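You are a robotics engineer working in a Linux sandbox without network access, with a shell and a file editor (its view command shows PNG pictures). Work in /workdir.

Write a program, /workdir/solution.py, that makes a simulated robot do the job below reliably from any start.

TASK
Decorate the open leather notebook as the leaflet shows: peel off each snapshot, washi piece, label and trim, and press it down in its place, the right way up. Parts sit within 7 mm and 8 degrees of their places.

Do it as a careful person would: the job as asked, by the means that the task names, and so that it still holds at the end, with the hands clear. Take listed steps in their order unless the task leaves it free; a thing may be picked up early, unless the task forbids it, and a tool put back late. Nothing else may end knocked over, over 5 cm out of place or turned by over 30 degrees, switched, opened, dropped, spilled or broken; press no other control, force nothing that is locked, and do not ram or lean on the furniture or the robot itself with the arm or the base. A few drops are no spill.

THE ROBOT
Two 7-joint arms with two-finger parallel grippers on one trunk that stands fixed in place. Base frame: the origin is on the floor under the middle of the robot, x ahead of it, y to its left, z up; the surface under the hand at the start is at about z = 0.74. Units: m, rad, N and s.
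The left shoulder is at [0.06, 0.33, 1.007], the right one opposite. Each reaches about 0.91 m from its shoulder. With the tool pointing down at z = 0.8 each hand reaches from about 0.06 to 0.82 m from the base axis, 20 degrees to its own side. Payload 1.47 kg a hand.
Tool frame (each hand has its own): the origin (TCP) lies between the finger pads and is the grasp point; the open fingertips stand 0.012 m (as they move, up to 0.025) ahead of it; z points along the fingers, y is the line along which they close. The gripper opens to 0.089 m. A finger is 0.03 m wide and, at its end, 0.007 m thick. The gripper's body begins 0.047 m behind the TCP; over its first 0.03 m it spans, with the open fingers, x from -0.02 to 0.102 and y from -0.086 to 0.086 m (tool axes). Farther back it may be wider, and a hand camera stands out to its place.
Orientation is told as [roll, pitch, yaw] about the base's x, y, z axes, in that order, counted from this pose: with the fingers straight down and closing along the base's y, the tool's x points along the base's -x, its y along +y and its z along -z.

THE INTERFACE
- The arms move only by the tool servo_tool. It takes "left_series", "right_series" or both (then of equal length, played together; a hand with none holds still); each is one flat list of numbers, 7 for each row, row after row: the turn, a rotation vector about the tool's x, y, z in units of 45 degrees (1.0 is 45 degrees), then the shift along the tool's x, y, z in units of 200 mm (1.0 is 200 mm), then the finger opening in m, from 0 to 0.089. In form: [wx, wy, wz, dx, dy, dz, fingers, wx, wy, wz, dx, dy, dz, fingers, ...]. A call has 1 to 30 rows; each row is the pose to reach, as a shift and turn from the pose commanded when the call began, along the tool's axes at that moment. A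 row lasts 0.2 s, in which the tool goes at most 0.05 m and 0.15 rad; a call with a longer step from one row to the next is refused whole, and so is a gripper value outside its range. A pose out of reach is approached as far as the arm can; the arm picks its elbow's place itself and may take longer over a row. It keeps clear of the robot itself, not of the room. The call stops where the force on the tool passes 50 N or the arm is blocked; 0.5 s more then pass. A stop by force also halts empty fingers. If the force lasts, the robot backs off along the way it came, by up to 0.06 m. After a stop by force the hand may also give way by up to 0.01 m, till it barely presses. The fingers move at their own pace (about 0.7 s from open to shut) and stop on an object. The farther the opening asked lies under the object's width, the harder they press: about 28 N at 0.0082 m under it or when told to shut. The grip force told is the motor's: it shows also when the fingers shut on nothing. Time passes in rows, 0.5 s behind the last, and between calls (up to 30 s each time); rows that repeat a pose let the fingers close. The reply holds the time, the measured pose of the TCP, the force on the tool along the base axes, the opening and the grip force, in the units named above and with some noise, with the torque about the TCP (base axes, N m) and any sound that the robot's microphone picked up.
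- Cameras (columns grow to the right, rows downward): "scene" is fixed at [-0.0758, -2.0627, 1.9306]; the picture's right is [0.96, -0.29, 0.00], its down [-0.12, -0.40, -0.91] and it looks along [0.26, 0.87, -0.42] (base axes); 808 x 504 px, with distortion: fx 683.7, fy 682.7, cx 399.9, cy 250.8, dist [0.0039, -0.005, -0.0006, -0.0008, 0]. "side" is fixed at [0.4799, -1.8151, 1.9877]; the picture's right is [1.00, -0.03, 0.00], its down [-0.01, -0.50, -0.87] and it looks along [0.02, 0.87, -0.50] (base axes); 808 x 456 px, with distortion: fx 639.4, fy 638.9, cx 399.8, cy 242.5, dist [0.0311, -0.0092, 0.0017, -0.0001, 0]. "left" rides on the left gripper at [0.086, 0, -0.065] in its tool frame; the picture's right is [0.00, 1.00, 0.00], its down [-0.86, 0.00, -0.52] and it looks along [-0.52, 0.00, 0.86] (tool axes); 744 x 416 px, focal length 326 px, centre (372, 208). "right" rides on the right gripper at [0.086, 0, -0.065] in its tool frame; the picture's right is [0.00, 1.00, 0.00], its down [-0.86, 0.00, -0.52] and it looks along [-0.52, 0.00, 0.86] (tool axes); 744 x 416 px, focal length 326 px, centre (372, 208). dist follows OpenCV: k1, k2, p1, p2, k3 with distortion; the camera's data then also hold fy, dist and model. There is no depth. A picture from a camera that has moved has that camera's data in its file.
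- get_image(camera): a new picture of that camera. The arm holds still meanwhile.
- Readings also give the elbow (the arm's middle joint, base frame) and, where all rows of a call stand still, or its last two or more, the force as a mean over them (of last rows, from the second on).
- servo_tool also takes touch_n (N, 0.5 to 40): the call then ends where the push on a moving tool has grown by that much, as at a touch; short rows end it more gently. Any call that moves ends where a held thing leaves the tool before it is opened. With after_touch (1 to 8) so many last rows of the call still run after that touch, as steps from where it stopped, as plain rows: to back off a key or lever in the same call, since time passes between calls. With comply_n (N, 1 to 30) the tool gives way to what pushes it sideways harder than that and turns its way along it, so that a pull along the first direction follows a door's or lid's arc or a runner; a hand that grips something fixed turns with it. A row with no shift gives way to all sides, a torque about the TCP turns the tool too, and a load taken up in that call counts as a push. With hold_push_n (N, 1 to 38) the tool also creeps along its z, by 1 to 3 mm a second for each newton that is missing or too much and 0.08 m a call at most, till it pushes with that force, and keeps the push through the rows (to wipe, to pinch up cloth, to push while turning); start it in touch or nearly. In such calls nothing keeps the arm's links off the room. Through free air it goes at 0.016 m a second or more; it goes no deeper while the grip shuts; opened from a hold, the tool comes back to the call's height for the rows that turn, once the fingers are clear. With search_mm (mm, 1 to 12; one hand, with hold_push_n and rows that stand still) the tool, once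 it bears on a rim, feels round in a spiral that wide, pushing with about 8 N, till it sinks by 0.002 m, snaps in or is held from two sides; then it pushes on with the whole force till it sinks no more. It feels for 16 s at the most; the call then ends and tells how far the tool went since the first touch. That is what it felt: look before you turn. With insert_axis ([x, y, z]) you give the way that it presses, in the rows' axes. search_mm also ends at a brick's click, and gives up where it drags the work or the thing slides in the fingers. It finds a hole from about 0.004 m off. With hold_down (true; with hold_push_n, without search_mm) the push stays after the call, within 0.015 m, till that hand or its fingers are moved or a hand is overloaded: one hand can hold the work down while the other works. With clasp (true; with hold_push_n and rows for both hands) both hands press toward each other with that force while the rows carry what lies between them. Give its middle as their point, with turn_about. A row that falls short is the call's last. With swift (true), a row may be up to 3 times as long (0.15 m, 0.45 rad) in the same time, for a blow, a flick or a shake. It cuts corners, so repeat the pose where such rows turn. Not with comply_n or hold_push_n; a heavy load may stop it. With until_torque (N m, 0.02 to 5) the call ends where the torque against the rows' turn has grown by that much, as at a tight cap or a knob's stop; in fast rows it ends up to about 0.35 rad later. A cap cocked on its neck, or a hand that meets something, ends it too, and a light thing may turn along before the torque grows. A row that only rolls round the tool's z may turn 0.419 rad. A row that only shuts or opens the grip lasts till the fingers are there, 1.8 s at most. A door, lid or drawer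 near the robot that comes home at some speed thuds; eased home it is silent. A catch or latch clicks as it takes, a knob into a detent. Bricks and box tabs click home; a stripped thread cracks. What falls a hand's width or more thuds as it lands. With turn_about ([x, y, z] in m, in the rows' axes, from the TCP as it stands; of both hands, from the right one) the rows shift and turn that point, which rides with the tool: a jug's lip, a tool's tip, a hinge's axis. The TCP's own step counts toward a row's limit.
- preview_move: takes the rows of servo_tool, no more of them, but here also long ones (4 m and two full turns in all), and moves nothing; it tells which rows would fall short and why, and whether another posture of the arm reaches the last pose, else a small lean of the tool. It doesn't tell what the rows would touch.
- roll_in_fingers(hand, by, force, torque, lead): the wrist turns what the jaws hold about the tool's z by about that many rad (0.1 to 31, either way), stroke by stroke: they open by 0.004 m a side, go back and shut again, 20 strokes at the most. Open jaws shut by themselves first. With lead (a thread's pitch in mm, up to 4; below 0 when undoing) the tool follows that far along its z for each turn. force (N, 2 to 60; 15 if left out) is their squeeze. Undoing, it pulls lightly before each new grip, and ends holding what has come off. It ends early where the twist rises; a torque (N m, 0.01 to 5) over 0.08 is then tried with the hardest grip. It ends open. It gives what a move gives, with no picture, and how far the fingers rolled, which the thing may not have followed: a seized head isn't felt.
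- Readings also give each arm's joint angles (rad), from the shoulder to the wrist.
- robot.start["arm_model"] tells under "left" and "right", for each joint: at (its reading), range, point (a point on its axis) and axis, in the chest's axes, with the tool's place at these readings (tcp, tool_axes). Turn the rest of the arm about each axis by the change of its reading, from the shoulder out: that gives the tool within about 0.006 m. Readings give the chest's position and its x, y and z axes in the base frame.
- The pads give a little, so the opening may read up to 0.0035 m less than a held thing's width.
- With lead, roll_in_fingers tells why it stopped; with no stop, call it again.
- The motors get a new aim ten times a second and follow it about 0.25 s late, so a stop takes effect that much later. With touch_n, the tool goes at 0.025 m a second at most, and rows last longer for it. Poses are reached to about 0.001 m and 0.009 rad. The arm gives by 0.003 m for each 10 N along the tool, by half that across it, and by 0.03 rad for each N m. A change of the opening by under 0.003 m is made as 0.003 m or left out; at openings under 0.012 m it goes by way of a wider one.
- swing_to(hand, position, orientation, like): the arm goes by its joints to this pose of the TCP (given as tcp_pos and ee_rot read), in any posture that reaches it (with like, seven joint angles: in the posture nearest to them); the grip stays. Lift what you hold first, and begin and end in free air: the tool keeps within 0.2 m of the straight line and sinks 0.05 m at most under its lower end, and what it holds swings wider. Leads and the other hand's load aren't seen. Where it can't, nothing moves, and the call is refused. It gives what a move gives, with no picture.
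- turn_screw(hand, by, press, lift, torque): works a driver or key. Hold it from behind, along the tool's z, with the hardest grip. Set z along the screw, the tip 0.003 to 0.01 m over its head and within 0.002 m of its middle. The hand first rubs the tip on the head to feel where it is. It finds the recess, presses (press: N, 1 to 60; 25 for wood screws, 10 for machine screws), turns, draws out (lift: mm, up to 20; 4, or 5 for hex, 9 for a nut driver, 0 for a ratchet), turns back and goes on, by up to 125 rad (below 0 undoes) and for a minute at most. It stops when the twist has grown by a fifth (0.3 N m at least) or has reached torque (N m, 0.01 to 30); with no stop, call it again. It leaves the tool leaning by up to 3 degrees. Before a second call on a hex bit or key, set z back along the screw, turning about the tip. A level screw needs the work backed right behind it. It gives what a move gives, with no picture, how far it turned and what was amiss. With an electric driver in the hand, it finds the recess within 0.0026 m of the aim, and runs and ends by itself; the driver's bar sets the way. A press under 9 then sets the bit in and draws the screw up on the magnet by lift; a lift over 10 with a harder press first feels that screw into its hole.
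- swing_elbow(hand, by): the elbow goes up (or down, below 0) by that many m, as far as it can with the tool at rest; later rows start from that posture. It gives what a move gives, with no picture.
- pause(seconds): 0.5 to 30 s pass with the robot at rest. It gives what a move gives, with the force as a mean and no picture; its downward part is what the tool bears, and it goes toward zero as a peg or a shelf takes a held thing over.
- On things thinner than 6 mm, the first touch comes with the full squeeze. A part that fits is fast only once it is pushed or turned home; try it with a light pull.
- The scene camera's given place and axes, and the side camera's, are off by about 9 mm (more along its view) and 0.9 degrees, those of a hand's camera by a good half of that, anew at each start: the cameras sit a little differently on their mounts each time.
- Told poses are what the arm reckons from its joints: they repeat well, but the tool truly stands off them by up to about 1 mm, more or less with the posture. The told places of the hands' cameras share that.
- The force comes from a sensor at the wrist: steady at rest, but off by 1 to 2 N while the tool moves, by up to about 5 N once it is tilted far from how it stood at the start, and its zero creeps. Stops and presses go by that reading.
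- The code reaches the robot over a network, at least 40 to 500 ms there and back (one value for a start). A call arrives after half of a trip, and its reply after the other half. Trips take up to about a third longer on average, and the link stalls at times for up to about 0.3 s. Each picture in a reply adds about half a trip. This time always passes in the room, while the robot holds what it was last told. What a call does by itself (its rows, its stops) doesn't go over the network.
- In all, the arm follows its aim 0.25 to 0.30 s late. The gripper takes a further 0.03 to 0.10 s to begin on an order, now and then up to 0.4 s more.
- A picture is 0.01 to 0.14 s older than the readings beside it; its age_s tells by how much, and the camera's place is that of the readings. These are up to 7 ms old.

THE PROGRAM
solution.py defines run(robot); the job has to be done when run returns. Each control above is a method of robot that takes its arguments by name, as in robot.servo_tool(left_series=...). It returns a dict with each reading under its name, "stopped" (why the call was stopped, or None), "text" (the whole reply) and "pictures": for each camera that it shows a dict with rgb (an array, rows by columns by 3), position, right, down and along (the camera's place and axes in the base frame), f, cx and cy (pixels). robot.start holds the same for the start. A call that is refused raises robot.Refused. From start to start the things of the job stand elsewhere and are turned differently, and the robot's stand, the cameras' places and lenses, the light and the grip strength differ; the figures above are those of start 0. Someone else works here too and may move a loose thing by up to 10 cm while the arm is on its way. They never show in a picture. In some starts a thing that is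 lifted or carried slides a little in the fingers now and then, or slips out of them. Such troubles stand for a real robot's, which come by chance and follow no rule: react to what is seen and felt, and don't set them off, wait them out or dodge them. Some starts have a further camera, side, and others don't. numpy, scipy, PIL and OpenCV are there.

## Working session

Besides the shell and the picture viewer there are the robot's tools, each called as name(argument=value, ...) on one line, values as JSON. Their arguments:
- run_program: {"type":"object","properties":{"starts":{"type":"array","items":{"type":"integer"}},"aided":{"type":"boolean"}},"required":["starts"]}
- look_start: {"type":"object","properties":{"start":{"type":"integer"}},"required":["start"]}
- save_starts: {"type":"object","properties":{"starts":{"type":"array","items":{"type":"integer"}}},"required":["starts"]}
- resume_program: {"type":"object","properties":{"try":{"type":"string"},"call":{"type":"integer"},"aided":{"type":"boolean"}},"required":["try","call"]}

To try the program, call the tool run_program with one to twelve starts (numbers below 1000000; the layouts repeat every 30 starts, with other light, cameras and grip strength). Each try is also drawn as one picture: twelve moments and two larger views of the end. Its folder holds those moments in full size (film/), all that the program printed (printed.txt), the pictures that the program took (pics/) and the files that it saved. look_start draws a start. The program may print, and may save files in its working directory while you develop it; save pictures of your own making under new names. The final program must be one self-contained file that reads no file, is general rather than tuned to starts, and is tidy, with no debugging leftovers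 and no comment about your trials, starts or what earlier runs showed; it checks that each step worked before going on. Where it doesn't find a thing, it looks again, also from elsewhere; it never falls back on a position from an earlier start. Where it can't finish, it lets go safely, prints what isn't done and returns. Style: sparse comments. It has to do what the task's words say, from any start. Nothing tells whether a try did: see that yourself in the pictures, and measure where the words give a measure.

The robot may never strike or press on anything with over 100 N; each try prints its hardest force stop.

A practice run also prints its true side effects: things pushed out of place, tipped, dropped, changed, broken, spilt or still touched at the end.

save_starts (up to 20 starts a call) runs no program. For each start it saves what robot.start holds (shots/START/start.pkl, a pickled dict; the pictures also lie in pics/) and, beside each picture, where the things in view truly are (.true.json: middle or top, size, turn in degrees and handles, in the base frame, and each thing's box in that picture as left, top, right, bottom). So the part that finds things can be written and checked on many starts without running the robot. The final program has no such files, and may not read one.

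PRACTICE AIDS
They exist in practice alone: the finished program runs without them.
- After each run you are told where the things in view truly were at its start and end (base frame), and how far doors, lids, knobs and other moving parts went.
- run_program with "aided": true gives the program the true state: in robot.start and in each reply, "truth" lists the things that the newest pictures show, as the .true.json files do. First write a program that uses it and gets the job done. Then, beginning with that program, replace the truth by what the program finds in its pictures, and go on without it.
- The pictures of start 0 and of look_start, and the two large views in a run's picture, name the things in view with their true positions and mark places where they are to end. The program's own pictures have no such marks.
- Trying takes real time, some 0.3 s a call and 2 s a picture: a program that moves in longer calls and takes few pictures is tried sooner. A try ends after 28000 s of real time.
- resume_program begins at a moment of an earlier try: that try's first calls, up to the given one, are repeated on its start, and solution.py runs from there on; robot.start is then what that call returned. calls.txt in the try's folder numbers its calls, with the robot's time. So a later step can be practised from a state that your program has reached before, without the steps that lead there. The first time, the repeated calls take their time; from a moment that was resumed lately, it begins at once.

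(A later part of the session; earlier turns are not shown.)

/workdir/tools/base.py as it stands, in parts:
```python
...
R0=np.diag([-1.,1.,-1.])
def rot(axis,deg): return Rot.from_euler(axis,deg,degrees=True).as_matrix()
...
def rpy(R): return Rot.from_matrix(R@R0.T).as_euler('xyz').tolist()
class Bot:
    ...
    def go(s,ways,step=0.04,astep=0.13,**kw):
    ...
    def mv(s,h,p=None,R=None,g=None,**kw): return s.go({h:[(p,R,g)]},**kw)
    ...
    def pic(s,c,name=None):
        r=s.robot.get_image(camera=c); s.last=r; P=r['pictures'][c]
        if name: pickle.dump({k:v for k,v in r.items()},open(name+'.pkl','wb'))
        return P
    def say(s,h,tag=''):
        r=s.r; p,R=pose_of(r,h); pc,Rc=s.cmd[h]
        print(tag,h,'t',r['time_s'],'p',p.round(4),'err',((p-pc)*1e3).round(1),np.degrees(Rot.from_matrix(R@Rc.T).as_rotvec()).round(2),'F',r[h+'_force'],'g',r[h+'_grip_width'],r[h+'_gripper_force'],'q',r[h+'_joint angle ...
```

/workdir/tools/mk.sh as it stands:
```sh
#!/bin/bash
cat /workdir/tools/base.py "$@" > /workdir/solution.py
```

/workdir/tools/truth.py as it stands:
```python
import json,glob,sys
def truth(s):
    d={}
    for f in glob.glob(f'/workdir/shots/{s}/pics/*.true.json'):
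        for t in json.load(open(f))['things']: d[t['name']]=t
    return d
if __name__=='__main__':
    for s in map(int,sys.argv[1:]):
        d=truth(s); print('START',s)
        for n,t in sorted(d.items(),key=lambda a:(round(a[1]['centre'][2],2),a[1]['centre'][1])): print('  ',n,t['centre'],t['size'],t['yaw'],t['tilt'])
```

run_program(starts=[0], aided=true)

```text
start 0: the program ran to its end; ended at 12 s after 12 calls; force stops 0; side effects: none; picture: runs/004_start0/film.png
truly, at the start (base frame, m): small lake snapshot middle [0.648, 0.397, 0.819], turned -90.0 degrees; small meadow snapshot middle [0.636, 0.292, 0.819], turned -90.0 degrees; small sunset snapshot middle [0.636, -0.092, 0.819], turned -90.0 degrees; small snow snapshot middle [0.646, -0.197, 0.819], turned -90.0 degrees; long beige washi piece middle [0.498, 0.315, 0.787], turned 0.0 degrees; long teal washi piece middle [0.498, 0.265, 0.787], turned 0.0 degrees; long red washi piece middle [0.498, -0.065, 0.787], turned 0.0 degrees; long blue washi piece middle [0.498, -0.115, 0.787], turned 0.0 degrees; yellow caption label middle [0.635, 0.482, 0.819], turned 0.0 degrees; pink caption label middle [0.635, -0.282, 0.819], turned 0.0 degrees; stick-on wax seal middle [0.487, 0.39, 0.79], turned -90.0 degrees; stick-on gold star middle [0.488, 0.46, 0.79], turned -90.0 degrees; stick-on purple heart middle [0.487, -0.19, 0.79], turned -90.0 degrees; stick-on mint button middle [0.487, -0.26, 0.79], turned -90.0 degrees; sticker project board middle [0.555, 0.1, 0.779], turned -90.0 degrees; open leather notebook middle [0.59, 0.1, 0.75], turned -90.0 degrees
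truly, at the end (base frame, m): small lake snapshot middle [0.648, 0.397, 0.819], turned -90.0 degrees; small meadow snapshot middle [0.636, 0.292, 0.819], turned -90.0 degrees; small sunset snapshot middle [0.636, -0.092, 0.819], turned -90.0 degrees; small snow snapshot middle [0.646, -0.197, 0.819], turned -90.0 degrees; long beige washi piece middle [0.498, 0.315, 0.787], turned 0.0 degrees; long teal washi piece middle [0.498, 0.265, 0.787], turned 0.0 degrees; long red washi piece middle [0.498, -0.065, 0.787], turned 0.0 degrees; long blue washi piece middle [0.498, -0.115, 0.787], turned 0.0 degrees; yellow caption label middle [0.635, 0.482, 0.819], turned 0.0 degrees; pink caption label middle [0.635, -0.282, 0.819], turned 0.0 degrees; stick-on wax seal middle [0.487, 0.39, 0.79], turned -90.0 degrees; stick-on gold star middle [0.488, 0.46, 0.79], turned -90.0 degrees; stick-on purple heart middle [0.487, -0.19, 0.79], turned -90.0 degrees; stick-on mint button middle [0.487, -0.26, 0.79], turned -90.0 degrees; sticker project board middle [0.555, 0.1, 0.779], turned -90.0 degrees; open leather notebook middle [0.59, 0.1, 0.75], turned -90.0 degrees
ze': [0.228, 0.216, 0.006], 'yaw': -90.0, 'tilt': 0, 'foot_top_z': [0.747, 0.753]}]
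 left t 1.8 p [0.6531 0.1004 1.0489] err [0.1 0.4 0.6] [0.11 0.12 0.04] F [-0.3, 0.8, 0.0] g 0.0888 0.0 q [0.607, 0.302, -0.234, 1.538, -0.077, 0.99, -2.714] el [0.179, 0.262, 1.2709] stop None
 left t 3.2 p [0.7078 0.0995 1.0259] err [ 0.1 -0.5 -0.2] [-0.24  0.11  0.07] F [-0.1, 0.2, -0.3] g 0.0888 0.0 q [0.623, 0.354, -0.278, 1.662, -0.223, 0.579, -2.597] el [0.1902, 0.2552, 1.2638] stop None
 left t 4.5 p [0.7674 0.0999 0.9764] err [-0.3 -0.1  0.3] [-0.24  0.11  0.07] F [-0.1, 0.1, 0.3] g 0.0888 0.0 q [0.55, 0.599, -0.265, 1.445, -0.115, 0.543, -2.683] el [0.244, 0.2329, 1.2199] stop None
 left t 5.9 p [0.7669 0.1001 1.074 ] err [ 0.1  0.1 -0.8] [ 0.08  0.31 -0.03] F [-0.3, 0.4, -0.3] g 0.0888 0.0 q [0.614, 0.468, -0.33, 1.47, -0.243, 0.503, -2.599] el [0.2141, 0.2421, 1.2461] stop None
 left t 9.1 p [0.5924 0.1003 0.9201] err [ 0.4  0.3 -0.6] [-0.    0.08  0.11] F [0.6, 0.2, -0.4] g 0.0888 0.1 q [0.339, 1.112, -0.049, 0.452, 0.223, 2.073, -2.777] el [0.3312, 0.2369, 1.09] stop None
 left t 12.1 p [0.5743 0.3291 0.9006] err [ 0.9 -0.9 -0.5] [ 0.17  0.2  -0.14] F [0.0, 0.2, 0.1] g 0.0888 0.1 q [-0.272, 0.361, 0.316, 1.758, -0.115, 1.22, -3.06] el [0.209, 0.3549, 1.2631] stop None
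time_s: 12.1
left_tcp_pos: [0.5743, 0.3291, 0.9006]
left_ee_rot: [0.003, 0.178, -0.002]
left_force: [0.0, 0.2, 0.1]
left_ft_torque: [-0.02, 0.0, 0.0]
left_grip_width: 0.0888
left_gripper_force: 0.1
left_joint angles: [-0.272, 0.361, 0.316, 1.758, -0.115, 1.22, -3.06]
left_elbow: [0.209, 0.3549, 1.2631]
right_tcp_pos: [0.4162, -0.2025, 1.0464]
right_ee_rot: [0.0, -0.002, 0.0]
right_force: [0.0, 0.0, 0.0]
right_ft_torque: [0.01, 0.01, 0.0]
right_grip_width: 0.0888
right_gripper_force: 0.1
right_joint angles: [1.405, -0.565, -0.829, 2.138, -0.412, 1.421, -2.416]
right_elbow: [0.0771, -0.4619, 1.2729]
left joints allow a turn about the tool's z of: [0.0, -6.283]
chest position: [-0.0, -0.0001, 1.0071]
chest axes: [[1.0, 0.0, 0.0], [0.0, 1.0, 0.0], [0.0, 0.0, 1.0]]
dict_keys(['stopped', 'text', 'time_s', 'left_tcp_pos', 'left_ee_rot', 'left_force', 'left_ft_torque', 'left_grip_width', 'left_gripper_force', 'left_joint angles', 'left_elbow', 'right_tcp_pos', 'right_ee_rot', 'right_force', 'right_ft_torque', 'right_grip_width', 'right_gripper_force', 'right_joint angles', 'right_elbow', "left joints allow a turn about the tool's z of", 'chest position', 'chest axes', 'truth', 'pictures']) dict_keys([])
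```

```bash
cd /workdir; ls runs/004_start0 runs/004_start0/*/; cat runs/004_start0/calls.txt | head -20; cat > tools/mont.py <<'E'
import cv2,numpy as np,sys
def mont(fs,cols=2,out='/workdir/view/a.png',rot=False,scale=1,crop=None):
    ims=[cv2.imread(f) if isinstance(f,str) else f for f in fs]
    if crop: ims=[i[crop[1]:crop[3],crop[0]:crop[2]] for i in ims]
    if rot: ims=[np.ascontiguousarray(i[::-1,::-1]) for i in ims]
    if scale!=1: ims=[cv2.resize(i,None,fx=scale,fy=scale,interpolation=cv2.INTER_CUBIC if scale>1 else cv2.INTER_AREA) for i in ims]
    h=max(i.shape[0] for i in ims); w=max(i.shape[1] for i in ims)
    ims=[cv2.copyMakeBorder(i,0,h-i.shape[0],0,w-i.shape[1],0) for i in ims]
    while len(ims)%cols: ims.append(ims[0]*0)
    cv2.imwrite(out,np.vstack([np.hstack(ims[i:i+cols]) for i in range(0,len(ims),cols)]))
if __name__=='__main__':
    import argparse
    a=argparse.ArgumentParser(); a.add_argument('f',nargs='+'); a.add_argument('-c',type=int,default=2); a.add_argument('-r',action='store_true'); a.add_argument('-s',type=float,default=1); a.add_argument('-o',default='/workdir/view/a.png'); a.add_argument('-x',type=int,nargs=4)
    a=a.parse_args(); mont(a.f,a.c,a.o,a.r,a.s,a.x)
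E
python3 tools/mont.py -r $(ls runs/004_start0/pics/*left.png | tail -6)
```

```text
runs/004_start0:
calls.txt
film
film.png
pics
printed.txt
solution.py

runs/004_start0/film/:
00_0s.png
01_0s.png
02_6s.png
03_6s.png
04_6s.png
05_6s.png
06_12s.png
07_12s.png
08_12s.png
09_12s.png
10_12s.png
11_12s.png

runs/004_start0/pics/:
000_left.json
000_left.png
000_right.json
000_right.png
000_scene.json
000_scene.png
000_side.json
000_side.png
002_left.json
002_left.png
004_left.json
004_left.png
006_left.json
006_left.png
009_left.json
009_left.png
011_left.json
011_left.png
014_left.json
014_left.png
1 1.8 s servo_tool
2 1.9 s get_image
3 3.2 s servo_tool
4 3.4 s get_image
5 4.5 s servo_tool
6 4.6 s get_image
7 5.9 s servo_tool
8 6.0 s get_image
9 9.1 s servo_tool
10 9.2 s get_image
11 12.1 s servo_tool
12 12.2 s get_image
```

View /workdir/view/a.png

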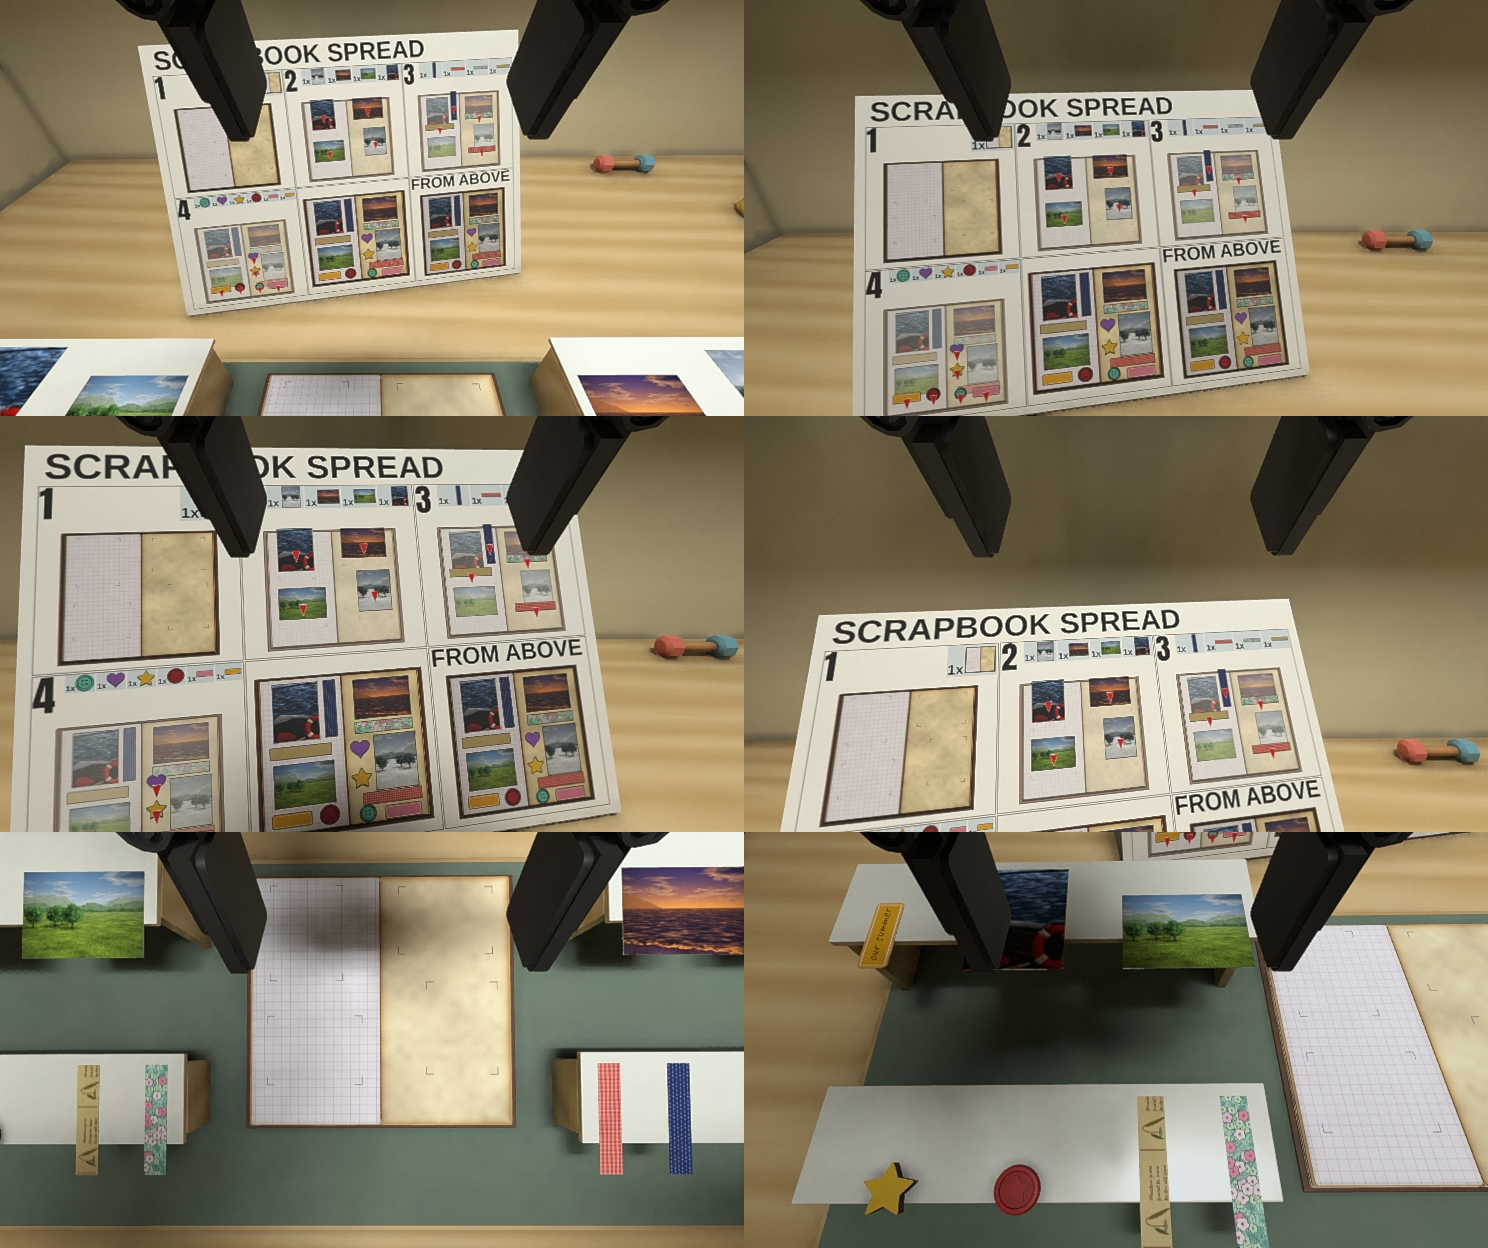

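```bash
cd /workdir; python3 - <<'E'
import sys; sys.path.insert(0,'tools')
from truth import truth
from mont import mont
import cv2,numpy as np,pickle
def proj(P,X):
    d=np.asarray(X)-P['position']; z=d@P['along']
    return np.stack([P['cx']+P['f']*(d@P['right'])/z,P['cy']+P['f']*(d@P['down'])/z],-1)
ims=[]
for s in range(30):
    st=pickle.load(open(f'shots/{s}/start.pkl','rb')); P=st['pictures']['left']; nb=np.array(truth(s)['open leather notebook']['centre'])
    u,v=np.meshgrid(np.arange(300),np.arange(200))
    t=u*0.0015-0.225; w=(199-v)*0.0015-0.03
    X=np.stack([nb[0]+0.19+w*np.cos(1.0),nb[1]-t,0.75+w*np.sin(1.0)],-1)
    m=proj(P,X).astype(np.float32)
    ims.append(cv2.remap(P['rgb'][...,::-1],m[...,0],m[...,1],cv2.INTER_CUBIC))
mont(ims,5)
E
```

```text
(no output)
```

View /workdir/view/a.png

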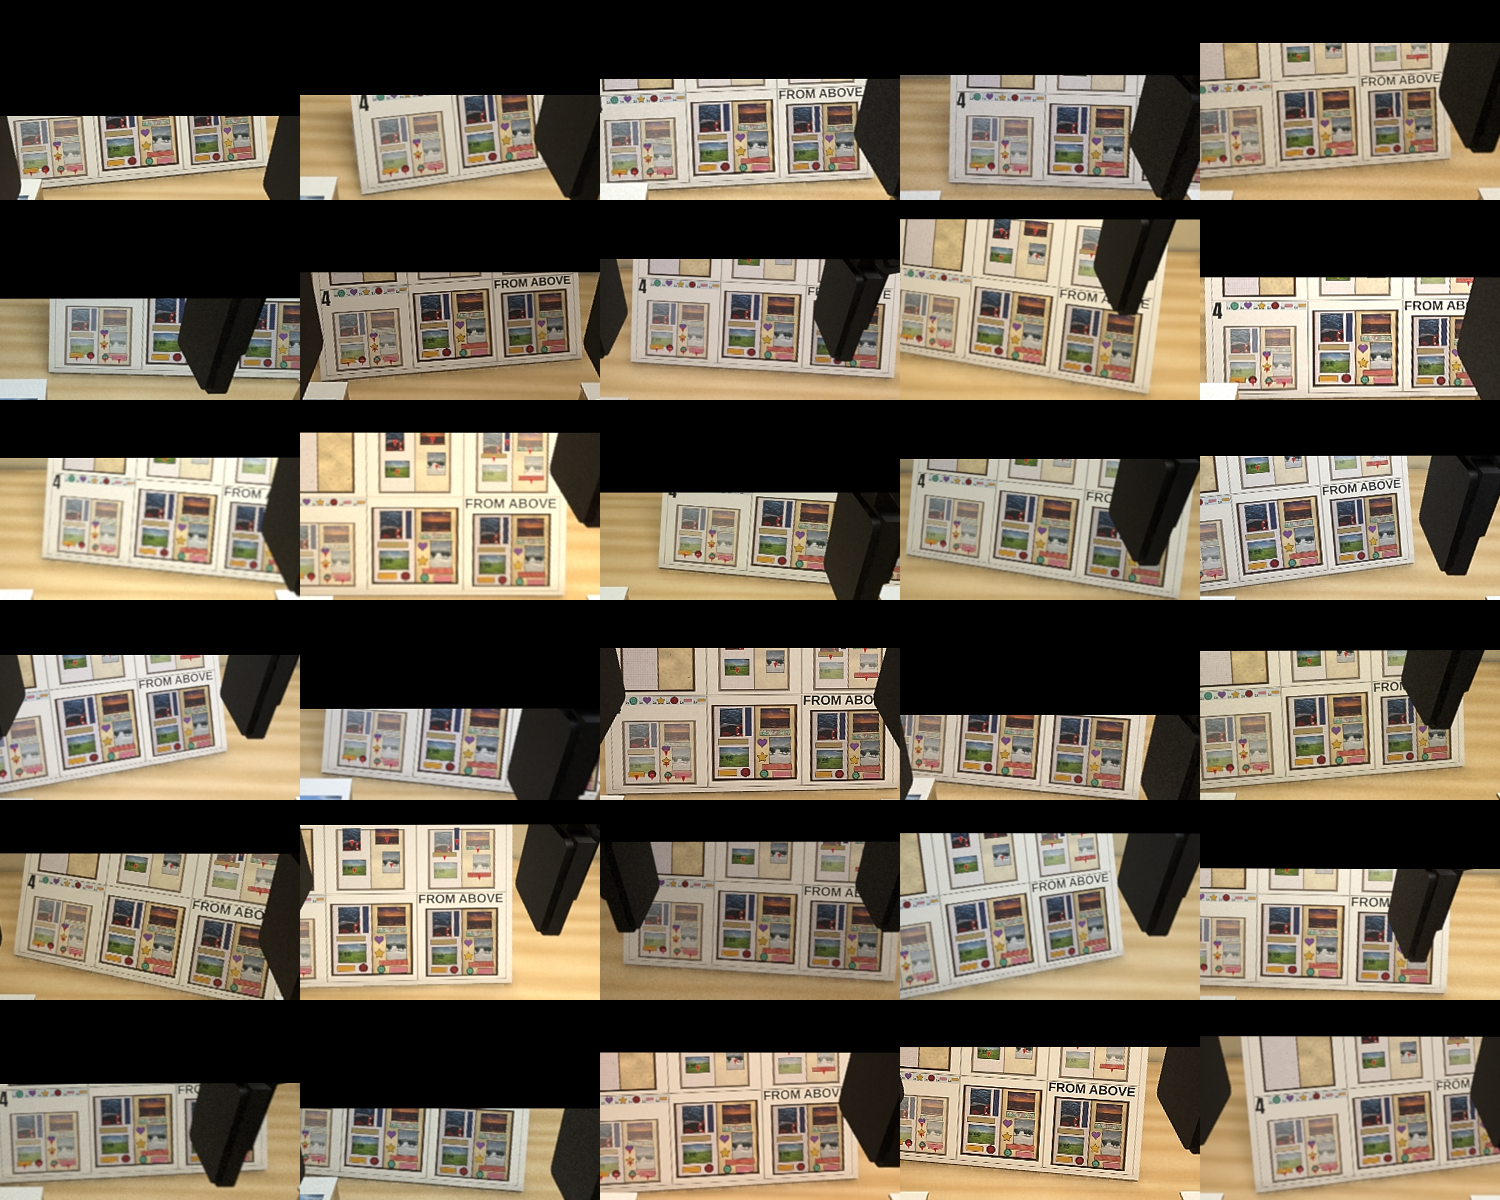

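```bash
cd /workdir; cat > tools/geo.py <<'E'
import json,numpy as np,cv2
def load(f):
    P=json.load(open(f[:-4]+'.json')); P={k:(np.array(v) if isinstance(v,list) else v) for k,v in P.items()}
    P['rgb']=cv2.imread(f)[...,::-1].copy(); return P
def proj(P,X):
    d=np.asarray(X)-P['position']; z=d@P['along']
    return np.stack([P['cx']+P['f']*(d@P['right'])/z,P['cy']+P['f']*(d@P['down'])/z],-1)
def ray(P,u,v):
    d=P['along']+(u-P['cx'])/P['f']*P['right']+(v-P['cy'])/P['f']*P['down']; return d/np.linalg.norm(d)
def tri(obs):
    A=np.zeros((3,3));b=np.zeros(3)
    for P,u,v in obs:
        d=ray(P,u,v);M=np.eye(3)-np.outer(d,d);A+=M;b+=M@P['position']
    return np.linalg.solve(A,b)
def onz(P,u,v,z):
    d=ray(P,u,v); return P['position']+d*(z-P['position'][2])/d[2]
E
python3 - <<'E'
import sys; sys.path.insert(0,'tools')
from geo import *
A=load('runs/004_start0/pics/002_left.png');B=load('runs/004_start0/pics/006_left.png')
for a,b in [((419,193),(446,671)),((503,186),(581,663)),((421,278),(461,819)),((508,269),(594,801)),((304,200),(255,682)),((152,47),(25,447))]:
    print(tri([(A,743-a[0],415-a[1]),(B,743-b[0],415-(b[1]-416))]))
E
```

```text
[0.85641886 0.04495219 0.8549227 ]
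[ 0.86962247 -0.05799229  0.85471826]
[0.81443631 0.03556733 0.75481113]
[ 0.85072364 -0.09159395  0.72790805]
[0.83837365 0.17516217 0.85799735]
[0.89573801 0.31752182 1.00001807]
```

```bash
cd /workdir; cat > exp/e2.py <<'E'
def run(robot):
    b=Bot(robot)
    def cam_at(c,pitch,yaw=0):
        R=rot('z',yaw)@rot('y',-pitch)@R0
        return np.array(c)-R@np.array([0.086,0,-0.065]),R
    b.mv('right',(0.4,-0.4,1.05))
    for c,pt in [((0.66,0.1,0.98),35),((0.715,0.1,0.89),25),((0.72,0.04,0.885),22),((0.725,-0.02,0.885),22),((0.735,-0.02,0.875),18),((0.73,0.2,0.89),15),((0.66,0.1,0.98),35),((0.73,0.15,0.99),35),((0.74,0.0,0.99),35)]:
        p,R=cam_at(c,pt)
        r=b.mv('left',p,R); b.say('left')
        b.pic('left')
    b.mv('left',(0.55,0.1,1.0),R0)
    for g in (0.05,0.02,0.0):
        b.go({'left':[(None,None,g)]*3}); b.say('left'); b.pic('left')
E
tools/mk.sh exp/e2.py
```

```text
(no output)
```

run_program(starts=[0])

```text
start 0: the program ran to its end; ended at 24 s after 26 calls; force stops 0; side effects: none; picture: runs/005_start0/film.png
truly, at the start (base frame, m): small lake snapshot middle [0.648, 0.397, 0.819], turned -90.0 degrees; small meadow snapshot middle [0.636, 0.292, 0.819], turned -90.0 degrees; small sunset snapshot middle [0.636, -0.092, 0.819], turned -90.0 degrees; small snow snapshot middle [0.646, -0.197, 0.819], turned -90.0 degrees; long beige washi piece middle [0.498, 0.315, 0.787], turned 0.0 degrees; long teal washi piece middle [0.498, 0.265, 0.787], turned 0.0 degrees; long red washi piece middle [0.498, -0.065, 0.787], turned 0.0 degrees; long blue washi piece middle [0.498, -0.115, 0.787], turned 0.0 degrees; yellow caption label middle [0.635, 0.482, 0.819], turned 0.0 degrees; pink caption label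 middle [0.635, -0.282, 0.819], turned 0.0 degrees; stick-on wax seal middle [0.487, 0.39, 0.79], turned -90.0 degrees; stick-on gold star middle [0.488, 0.46, 0.79], turned -90.0 degrees; stick-on purple heart middle [0.487, -0.19, 0.79], turned -90.0 degrees; stick-on mint button middle [0.487, -0.26, 0.79], turned -90.0 degrees; sticker project board middle [0.555, 0.1, 0.779], turned -90.0 degrees; open leather notebook middle [0.59, 0.1, 0.75], turned -90.0 degrees
truly, at the end (base frame, m): small lake snapshot middle [0.648, 0.397, 0.819], turned -90.0 degrees; small meadow snapshot middle [0.636, 0.292, 0.819], turned -90.0 degrees; small sunset snapshot middle [0.636, -0.092, 0.819], turned -90.0 degrees; small snow snapshot middle [0.646, -0.197, 0.819], turned -90.0 degrees; long beige washi piece middle [0.498, 0.315, 0.787], turned 0.0 degrees; long teal washi piece middle [0.498, 0.265, 0.787], turned 0.0 degrees; long red washi piece middle [0.498, -0.065, 0.787], turned 0.0 degrees; long blue washi piece middle [0.498, -0.115, 0.787], turned 0.0 degrees; yellow caption label middle [0.635, 0.482, 0.819], turned 0.0 degrees; pink caption label middle [0.635, -0.282, 0.819], turned 0.0 degrees; stick-on wax seal middle [0.487, 0.39, 0.79], turned -90.0 degrees; stick-on purple heart middle [0.487, -0.19, 0.79], turned -90.0 degrees; stick-on mint button middle [0.487, -0.26, 0.79], turned -90.0 degrees; sticker project board middle [0.555, 0.1, 0.779], turned -90.0 degrees; open leather notebook middle [0.59, 0.1, 0.75], turned -90.0 degrees; scrapbook spread leaflet middle [0.902, 0.141, 0.873], turned -84.0 degrees
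 left t 4.2 p [0.7676 0.1    0.9753] err [-0.1  0.  -0.8] [0.24 0.22 0.05] F [0.1, 0.5, -0.1] g 0.0888 0.1 q [0.565, 0.604, -0.283, 1.443, -0.11, 0.548, -2.688] el [0.243, 0.2311, 1.2201] stop None
 left t 6.0 p [0.8203 0.1002 0.8668] err [-0.1  0.2 -0.6] [0.16 0.08 0.19] F [0.0, 0.5, -0.4] g 0.0888 0.0 q [0.398, 1.038, -0.152, 0.904, -0.024, 0.796, -2.779] el [0.32, 0.2291, 1.111] stop None
 left t 7.5 p [0.8213 0.0602 0.8604] err [0. 0. 0.] [0. 0. 0.] F [0.1, 0.1, 0.0] g 0.0888 0.1 q [0.407, 1.307, -0.143, 0.412, -0.017, 1.052, -2.738] el [0.3349, 0.22, 1.0329] stop None
 left t 8.5 p [0.8205 0.0584 0.8605] err [0. 0. 0.] [0. 0. 0.] F [-0.3, 0.3, -0.1] g 0.0888 0.0 q [0.41, 1.307, -0.143, 0.41, -0.019, 1.054, -2.735] el [0.3348, 0.2188, 1.033] stop None
 left t 9.5 p [0.8199 0.0573 0.8592] err [0. 0. 0.] [0. 0. 0.] F [-0.1, 0.5, 0.0] g 0.0888 0.0 q [0.412, 1.309, -0.143, 0.41, -0.019, 1.052, -2.733] el [0.3351, 0.2179, 1.0329] stop None
 left t 11.2 p [0.8302 0.2009 0.8494] err [ 0.3  0.9 -0.1] [-0.28 -0.07 -0.25] F [-0.4, 0.3, 0.0] g 0.0888 0.1 q [0.197, 1.218, -0.073, 0.548, 0.03, 1.115, -2.974] el [0.3481, 0.2759, 1.0591] stop None
 left t 13.2 p [0.7677 0.1006 0.9767] err [-0.   0.6  0.6] [-0.47 -0.01 -0.21] F [-0.6, 0.1, 0.2] g 0.0888 0.0 q [0.532, 0.593, -0.244, 1.452, -0.127, 0.534, -2.683] el [0.244, 0.236, 1.2221] stop None
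 left t 14.7 p [0.8377 0.1506 0.9863] err [-0.   0.6  0.2] [-0.47  0.11 -0.21] F [-0.2, -0.1, -0.2] g 0.0888 0.0 q [0.344, 0.81, -0.155, 1.061, -0.049, 0.686, -2.845] el [0.2959, 0.2539, 1.172] stop None
 left t 16.4 p [0.8435 0.0562 0.9863] err [0. 0. 0.] [0. 0. 0.] F [-0.1, 0.6, 0.3] g 0.0888 0.0 q [0.428, 1.159, -0.185, 0.431, -0.059, 0.988, -2.723] el [0.327, 0.2188, 1.077] stop None
 left t 20.8 p [0.5501 0.1003 1.    ] err [0.1 0.3 0. ] [0.   0.   0.06] F [-0.1, -0.1, -0.5] g 0.05 0.2 q [0.585, 0.225, -0.164, 1.669, 0.038, 1.25, -2.728] el [0.1609, 0.273, 1.281] stop None
 left t 22.6 p [0.5501 0.1003 0.9999] err [ 0.1  0.3 -0.1] [0.   0.   0.06] F [-0.1, -0.2, -0.6] g 0.02 0.0 q [0.585, 0.225, -0.164, 1.67, 0.038, 1.25, -2.728] el [0.1609, 0.273, 1.281] stop None
 left t 24.2 p [0.5501 0.1003 0.9999] err [ 0.1  0.3 -0.1] [0.   0.   0.06] F [-0.1, -0.1, -0.6] g 0.0 22.2 q [0.585, 0.225, -0.164, 1.67, 0.038, 1.25, -2.728] el [0.1609, 0.273, 1.281] stop None
```

```bash
cd /workdir; ls runs/005_start0/pics/*left.png; python3 tools/mont.py -r $(ls runs/005_start0/pics/*left.png | sed -n '3,4p;7p;9,13p')
```

```text
runs/005_start0/pics/000_left.png
runs/005_start0/pics/003_left.png
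runs/005_start0/pics/006_left.png
runs/005_start0/pics/008_left.png
runs/005_start0/pics/010_left.png
runs/005_start0/pics/012_left.png
runs/005_start0/pics/015_left.png
runs/005_start0/pics/017_left.png
runs/005_start0/pics/019_left.png
runs/005_start0/pics/022_left.png
runs/005_start0/pics/025_left.png
runs/005_start0/pics/028_left.png
runs/005_start0/pics/030_left.png
```

View /workdir/view/a.png

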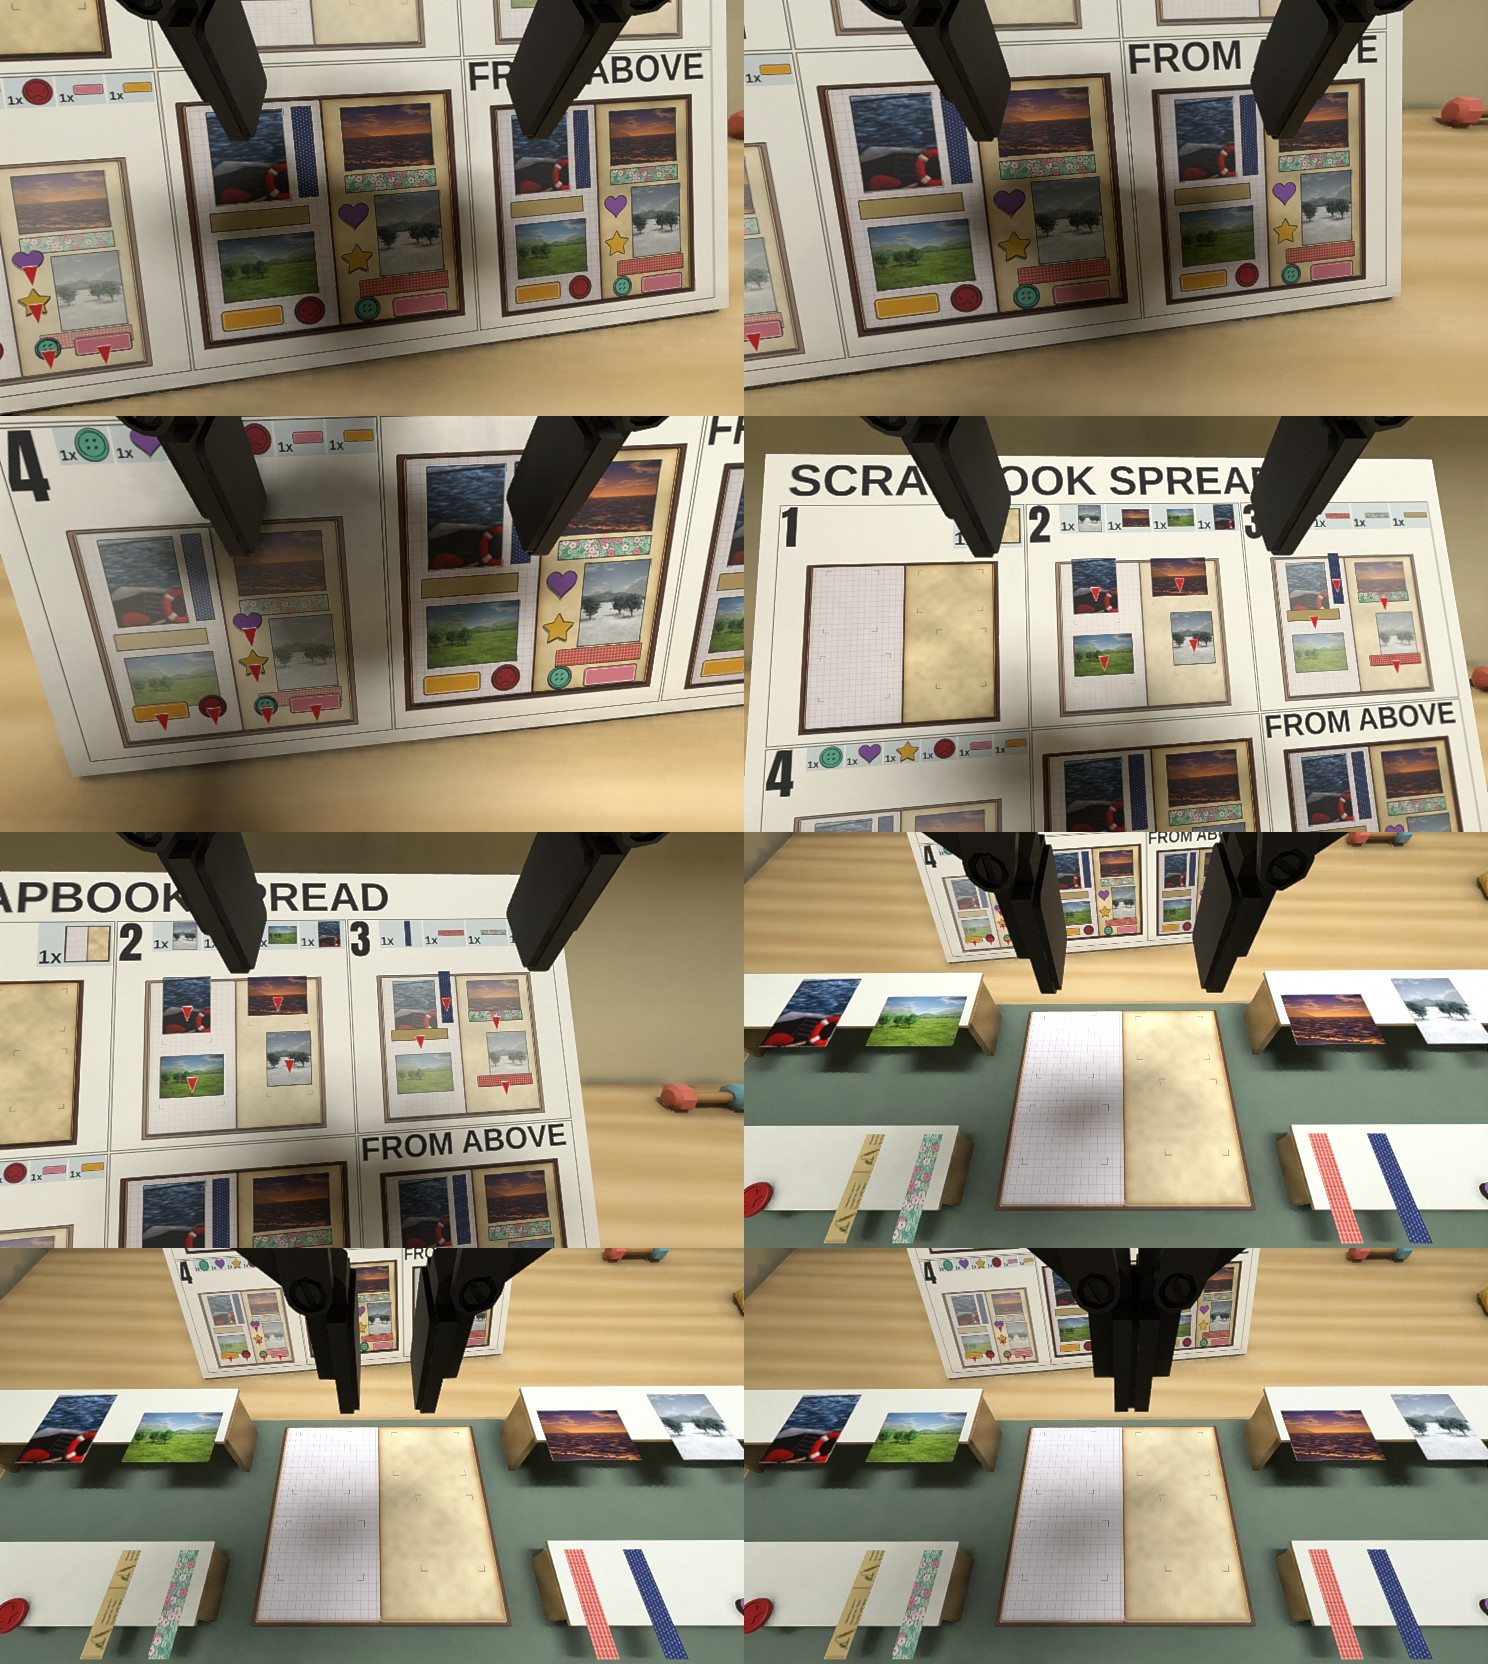

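View /workdir/runs/005_start0/film.png

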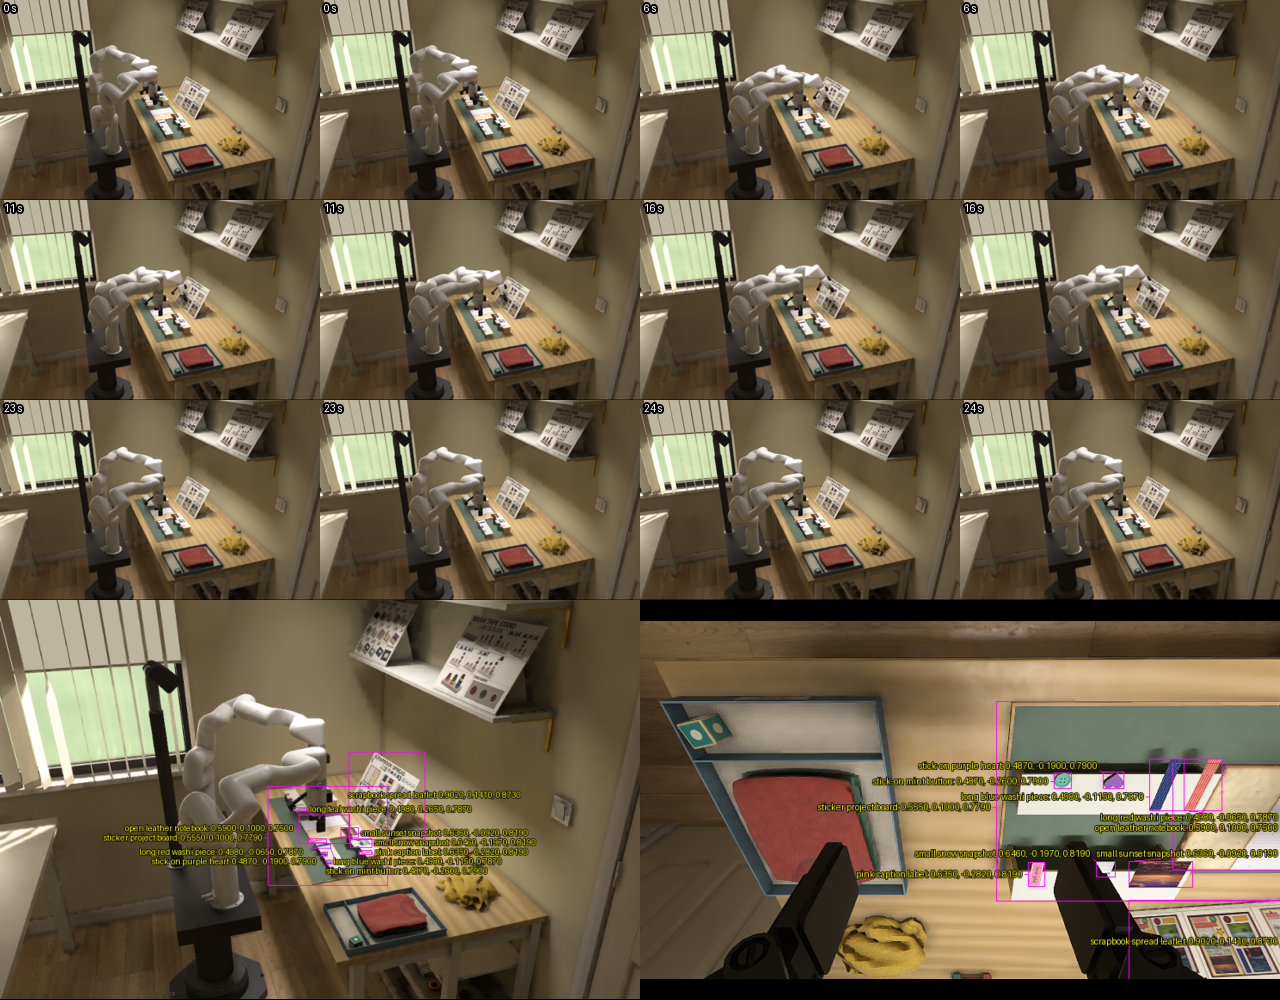

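```bash
cd /workdir; python3 - <<'E'
import sys; sys.path.insert(0,'tools')
from geo import *
from mont import mont
S=4;M=12
def rect(f,c):
    im=cv2.imread(f)[::-1,::-1].copy()
    dst=np.float32([[0,0],[228,0],[228,216],[0,216]])*S+M*S
    H=cv2.getPerspectiveTransform(np.float32(c),dst)
    return cv2.warpPerspective(im,H,((228+2*M)*S,(216+2*M)*S),flags=cv2.INTER_CUBIC)
a=rect('runs/005_start0/pics/006_left.png',[(489,105),(692,94),(687,293),(503,317)])
b=rect('runs/005_start0/pics/008_left.png',[(1152-744,89),(1364-744,78),(1365-744,278),(1167-744,305)])
cv2.imwrite('view/ra.png',a);cv2.imwrite('view/rb.png',b)
mont([a,b],2,scale=0.9)
E
```

```text
(no output)
```

View /workdir/view/a.png

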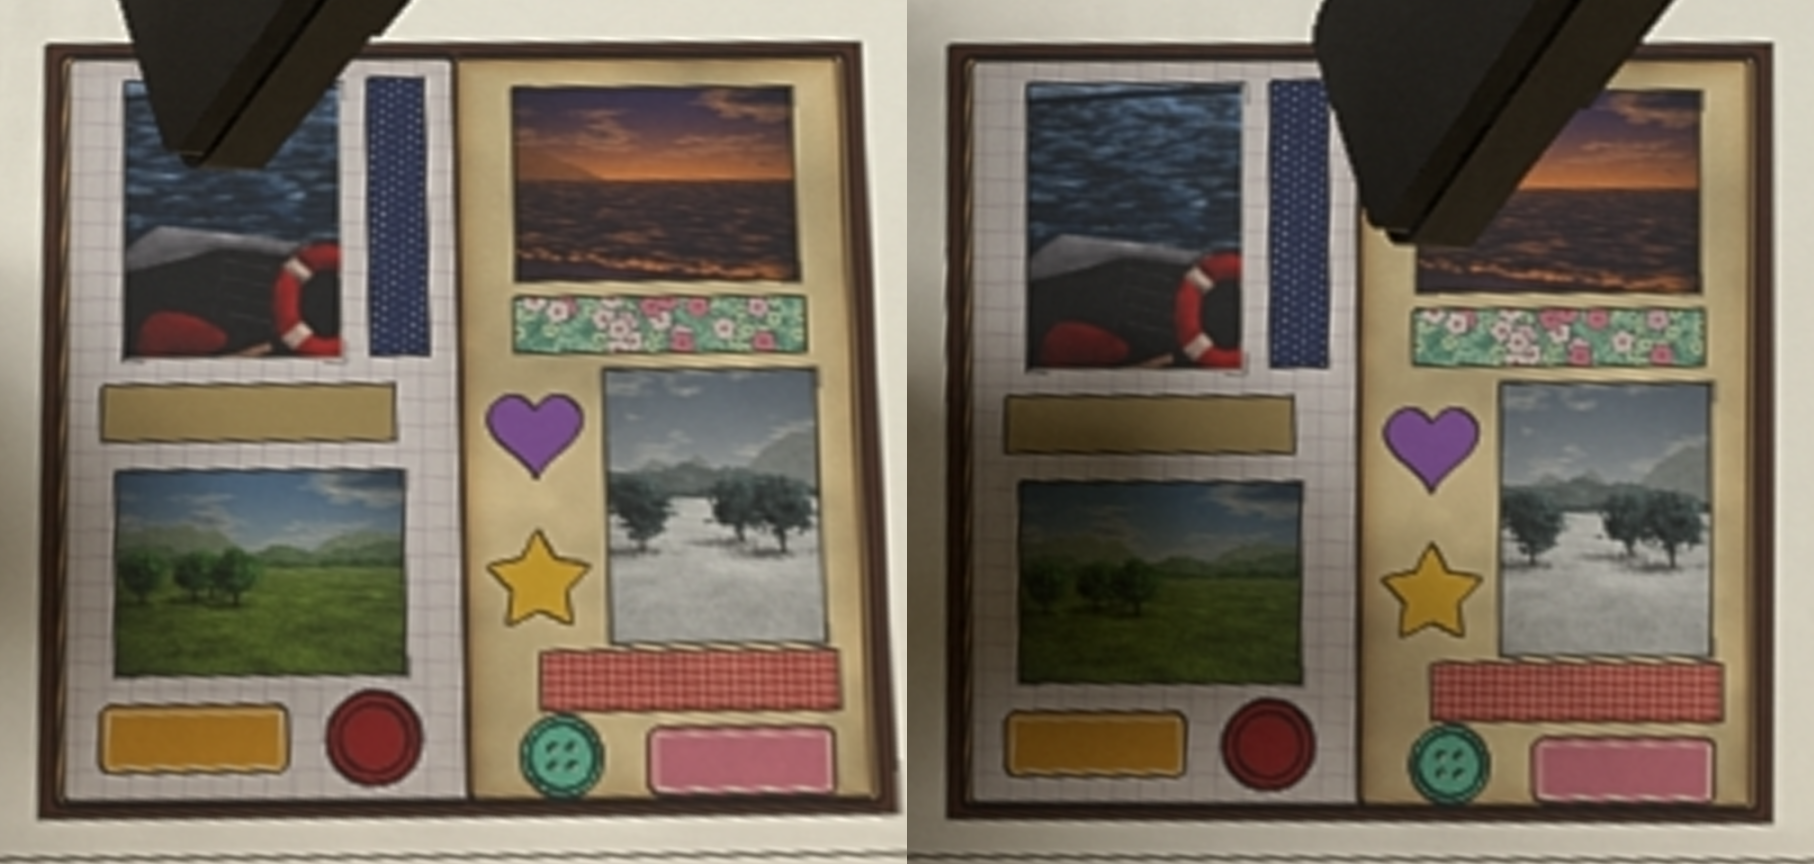

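```bash
cd /workdir; cat >> tools/base.py <<'E'
CAMP=np.array([0.086,0,-0.065])
def look_pose(c,target,up=(0,0,1),flip=False):
    a=np.array(target,float)-c; a/=np.linalg.norm(a)
    d=np.array(up,float)-a*np.dot(up,a); d/=np.linalg.norm(d)
    if flip: d=-d
    r=np.cross(d,a)
    C=np.array([[0,-0.8563,-0.5166],[1,0,0],[0,-0.5166,0.8563]])
    R=np.column_stack([r,d,a])@C.T
    R=Rot.from_matrix(R).as_matrix()
    return np.array(c)-R@CAMP,R
E
cat > exp/e3.py <<'E'
def run(robot):
    b=Bot(robot)
    b.mv('right',(0.40,-0.35,1.05))
    b.mv('left',(0.5,0.1,0.95),rot('z',-90)@R0,0.0); b.say('left')
    p,R=look_pose(np.array((0.5,-0.13,1.0)),(0.5,0.1,0.97))
    print(p,rpy(R))
    b.mv('right',p,R); b.say('right')
    b.pic('right','a0')
    b.go({'left':[(None,None,0.02)]*3}); b.pic('right','a1')
    b.go({'left':[(None,None,0.04)]*3}); b.pic('right','a2')
    b.mv('left',(0.5,0.1,0.95),R0,0.0); b.say('left'); b.pic('right','a3')
    b.mv('left',(0.5,0.35,1.05),R0,0.089)
    p,R=look_pose(np.array((0.56,0.02,0.87)),(0.56,0.25,0.77))
    b.mv('right',p,R); b.say('right'); b.pic('right','a4')
    b.mv('right',(0.45,-0.2,1.05),R0)
    for c in [(0.56,-0.2,1.0),(0.66,-0.15,1.0),(0.4,-0.17,0.93)]:
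        R=rot('y',20 if c[0]>0.5 else -10)@R0
        b.mv('right',np.array(c)-R@CAMP,R); b.say('right'); b.pic('right')
E
tools/mk.sh exp/e3.py
```

```text
(no output)
```

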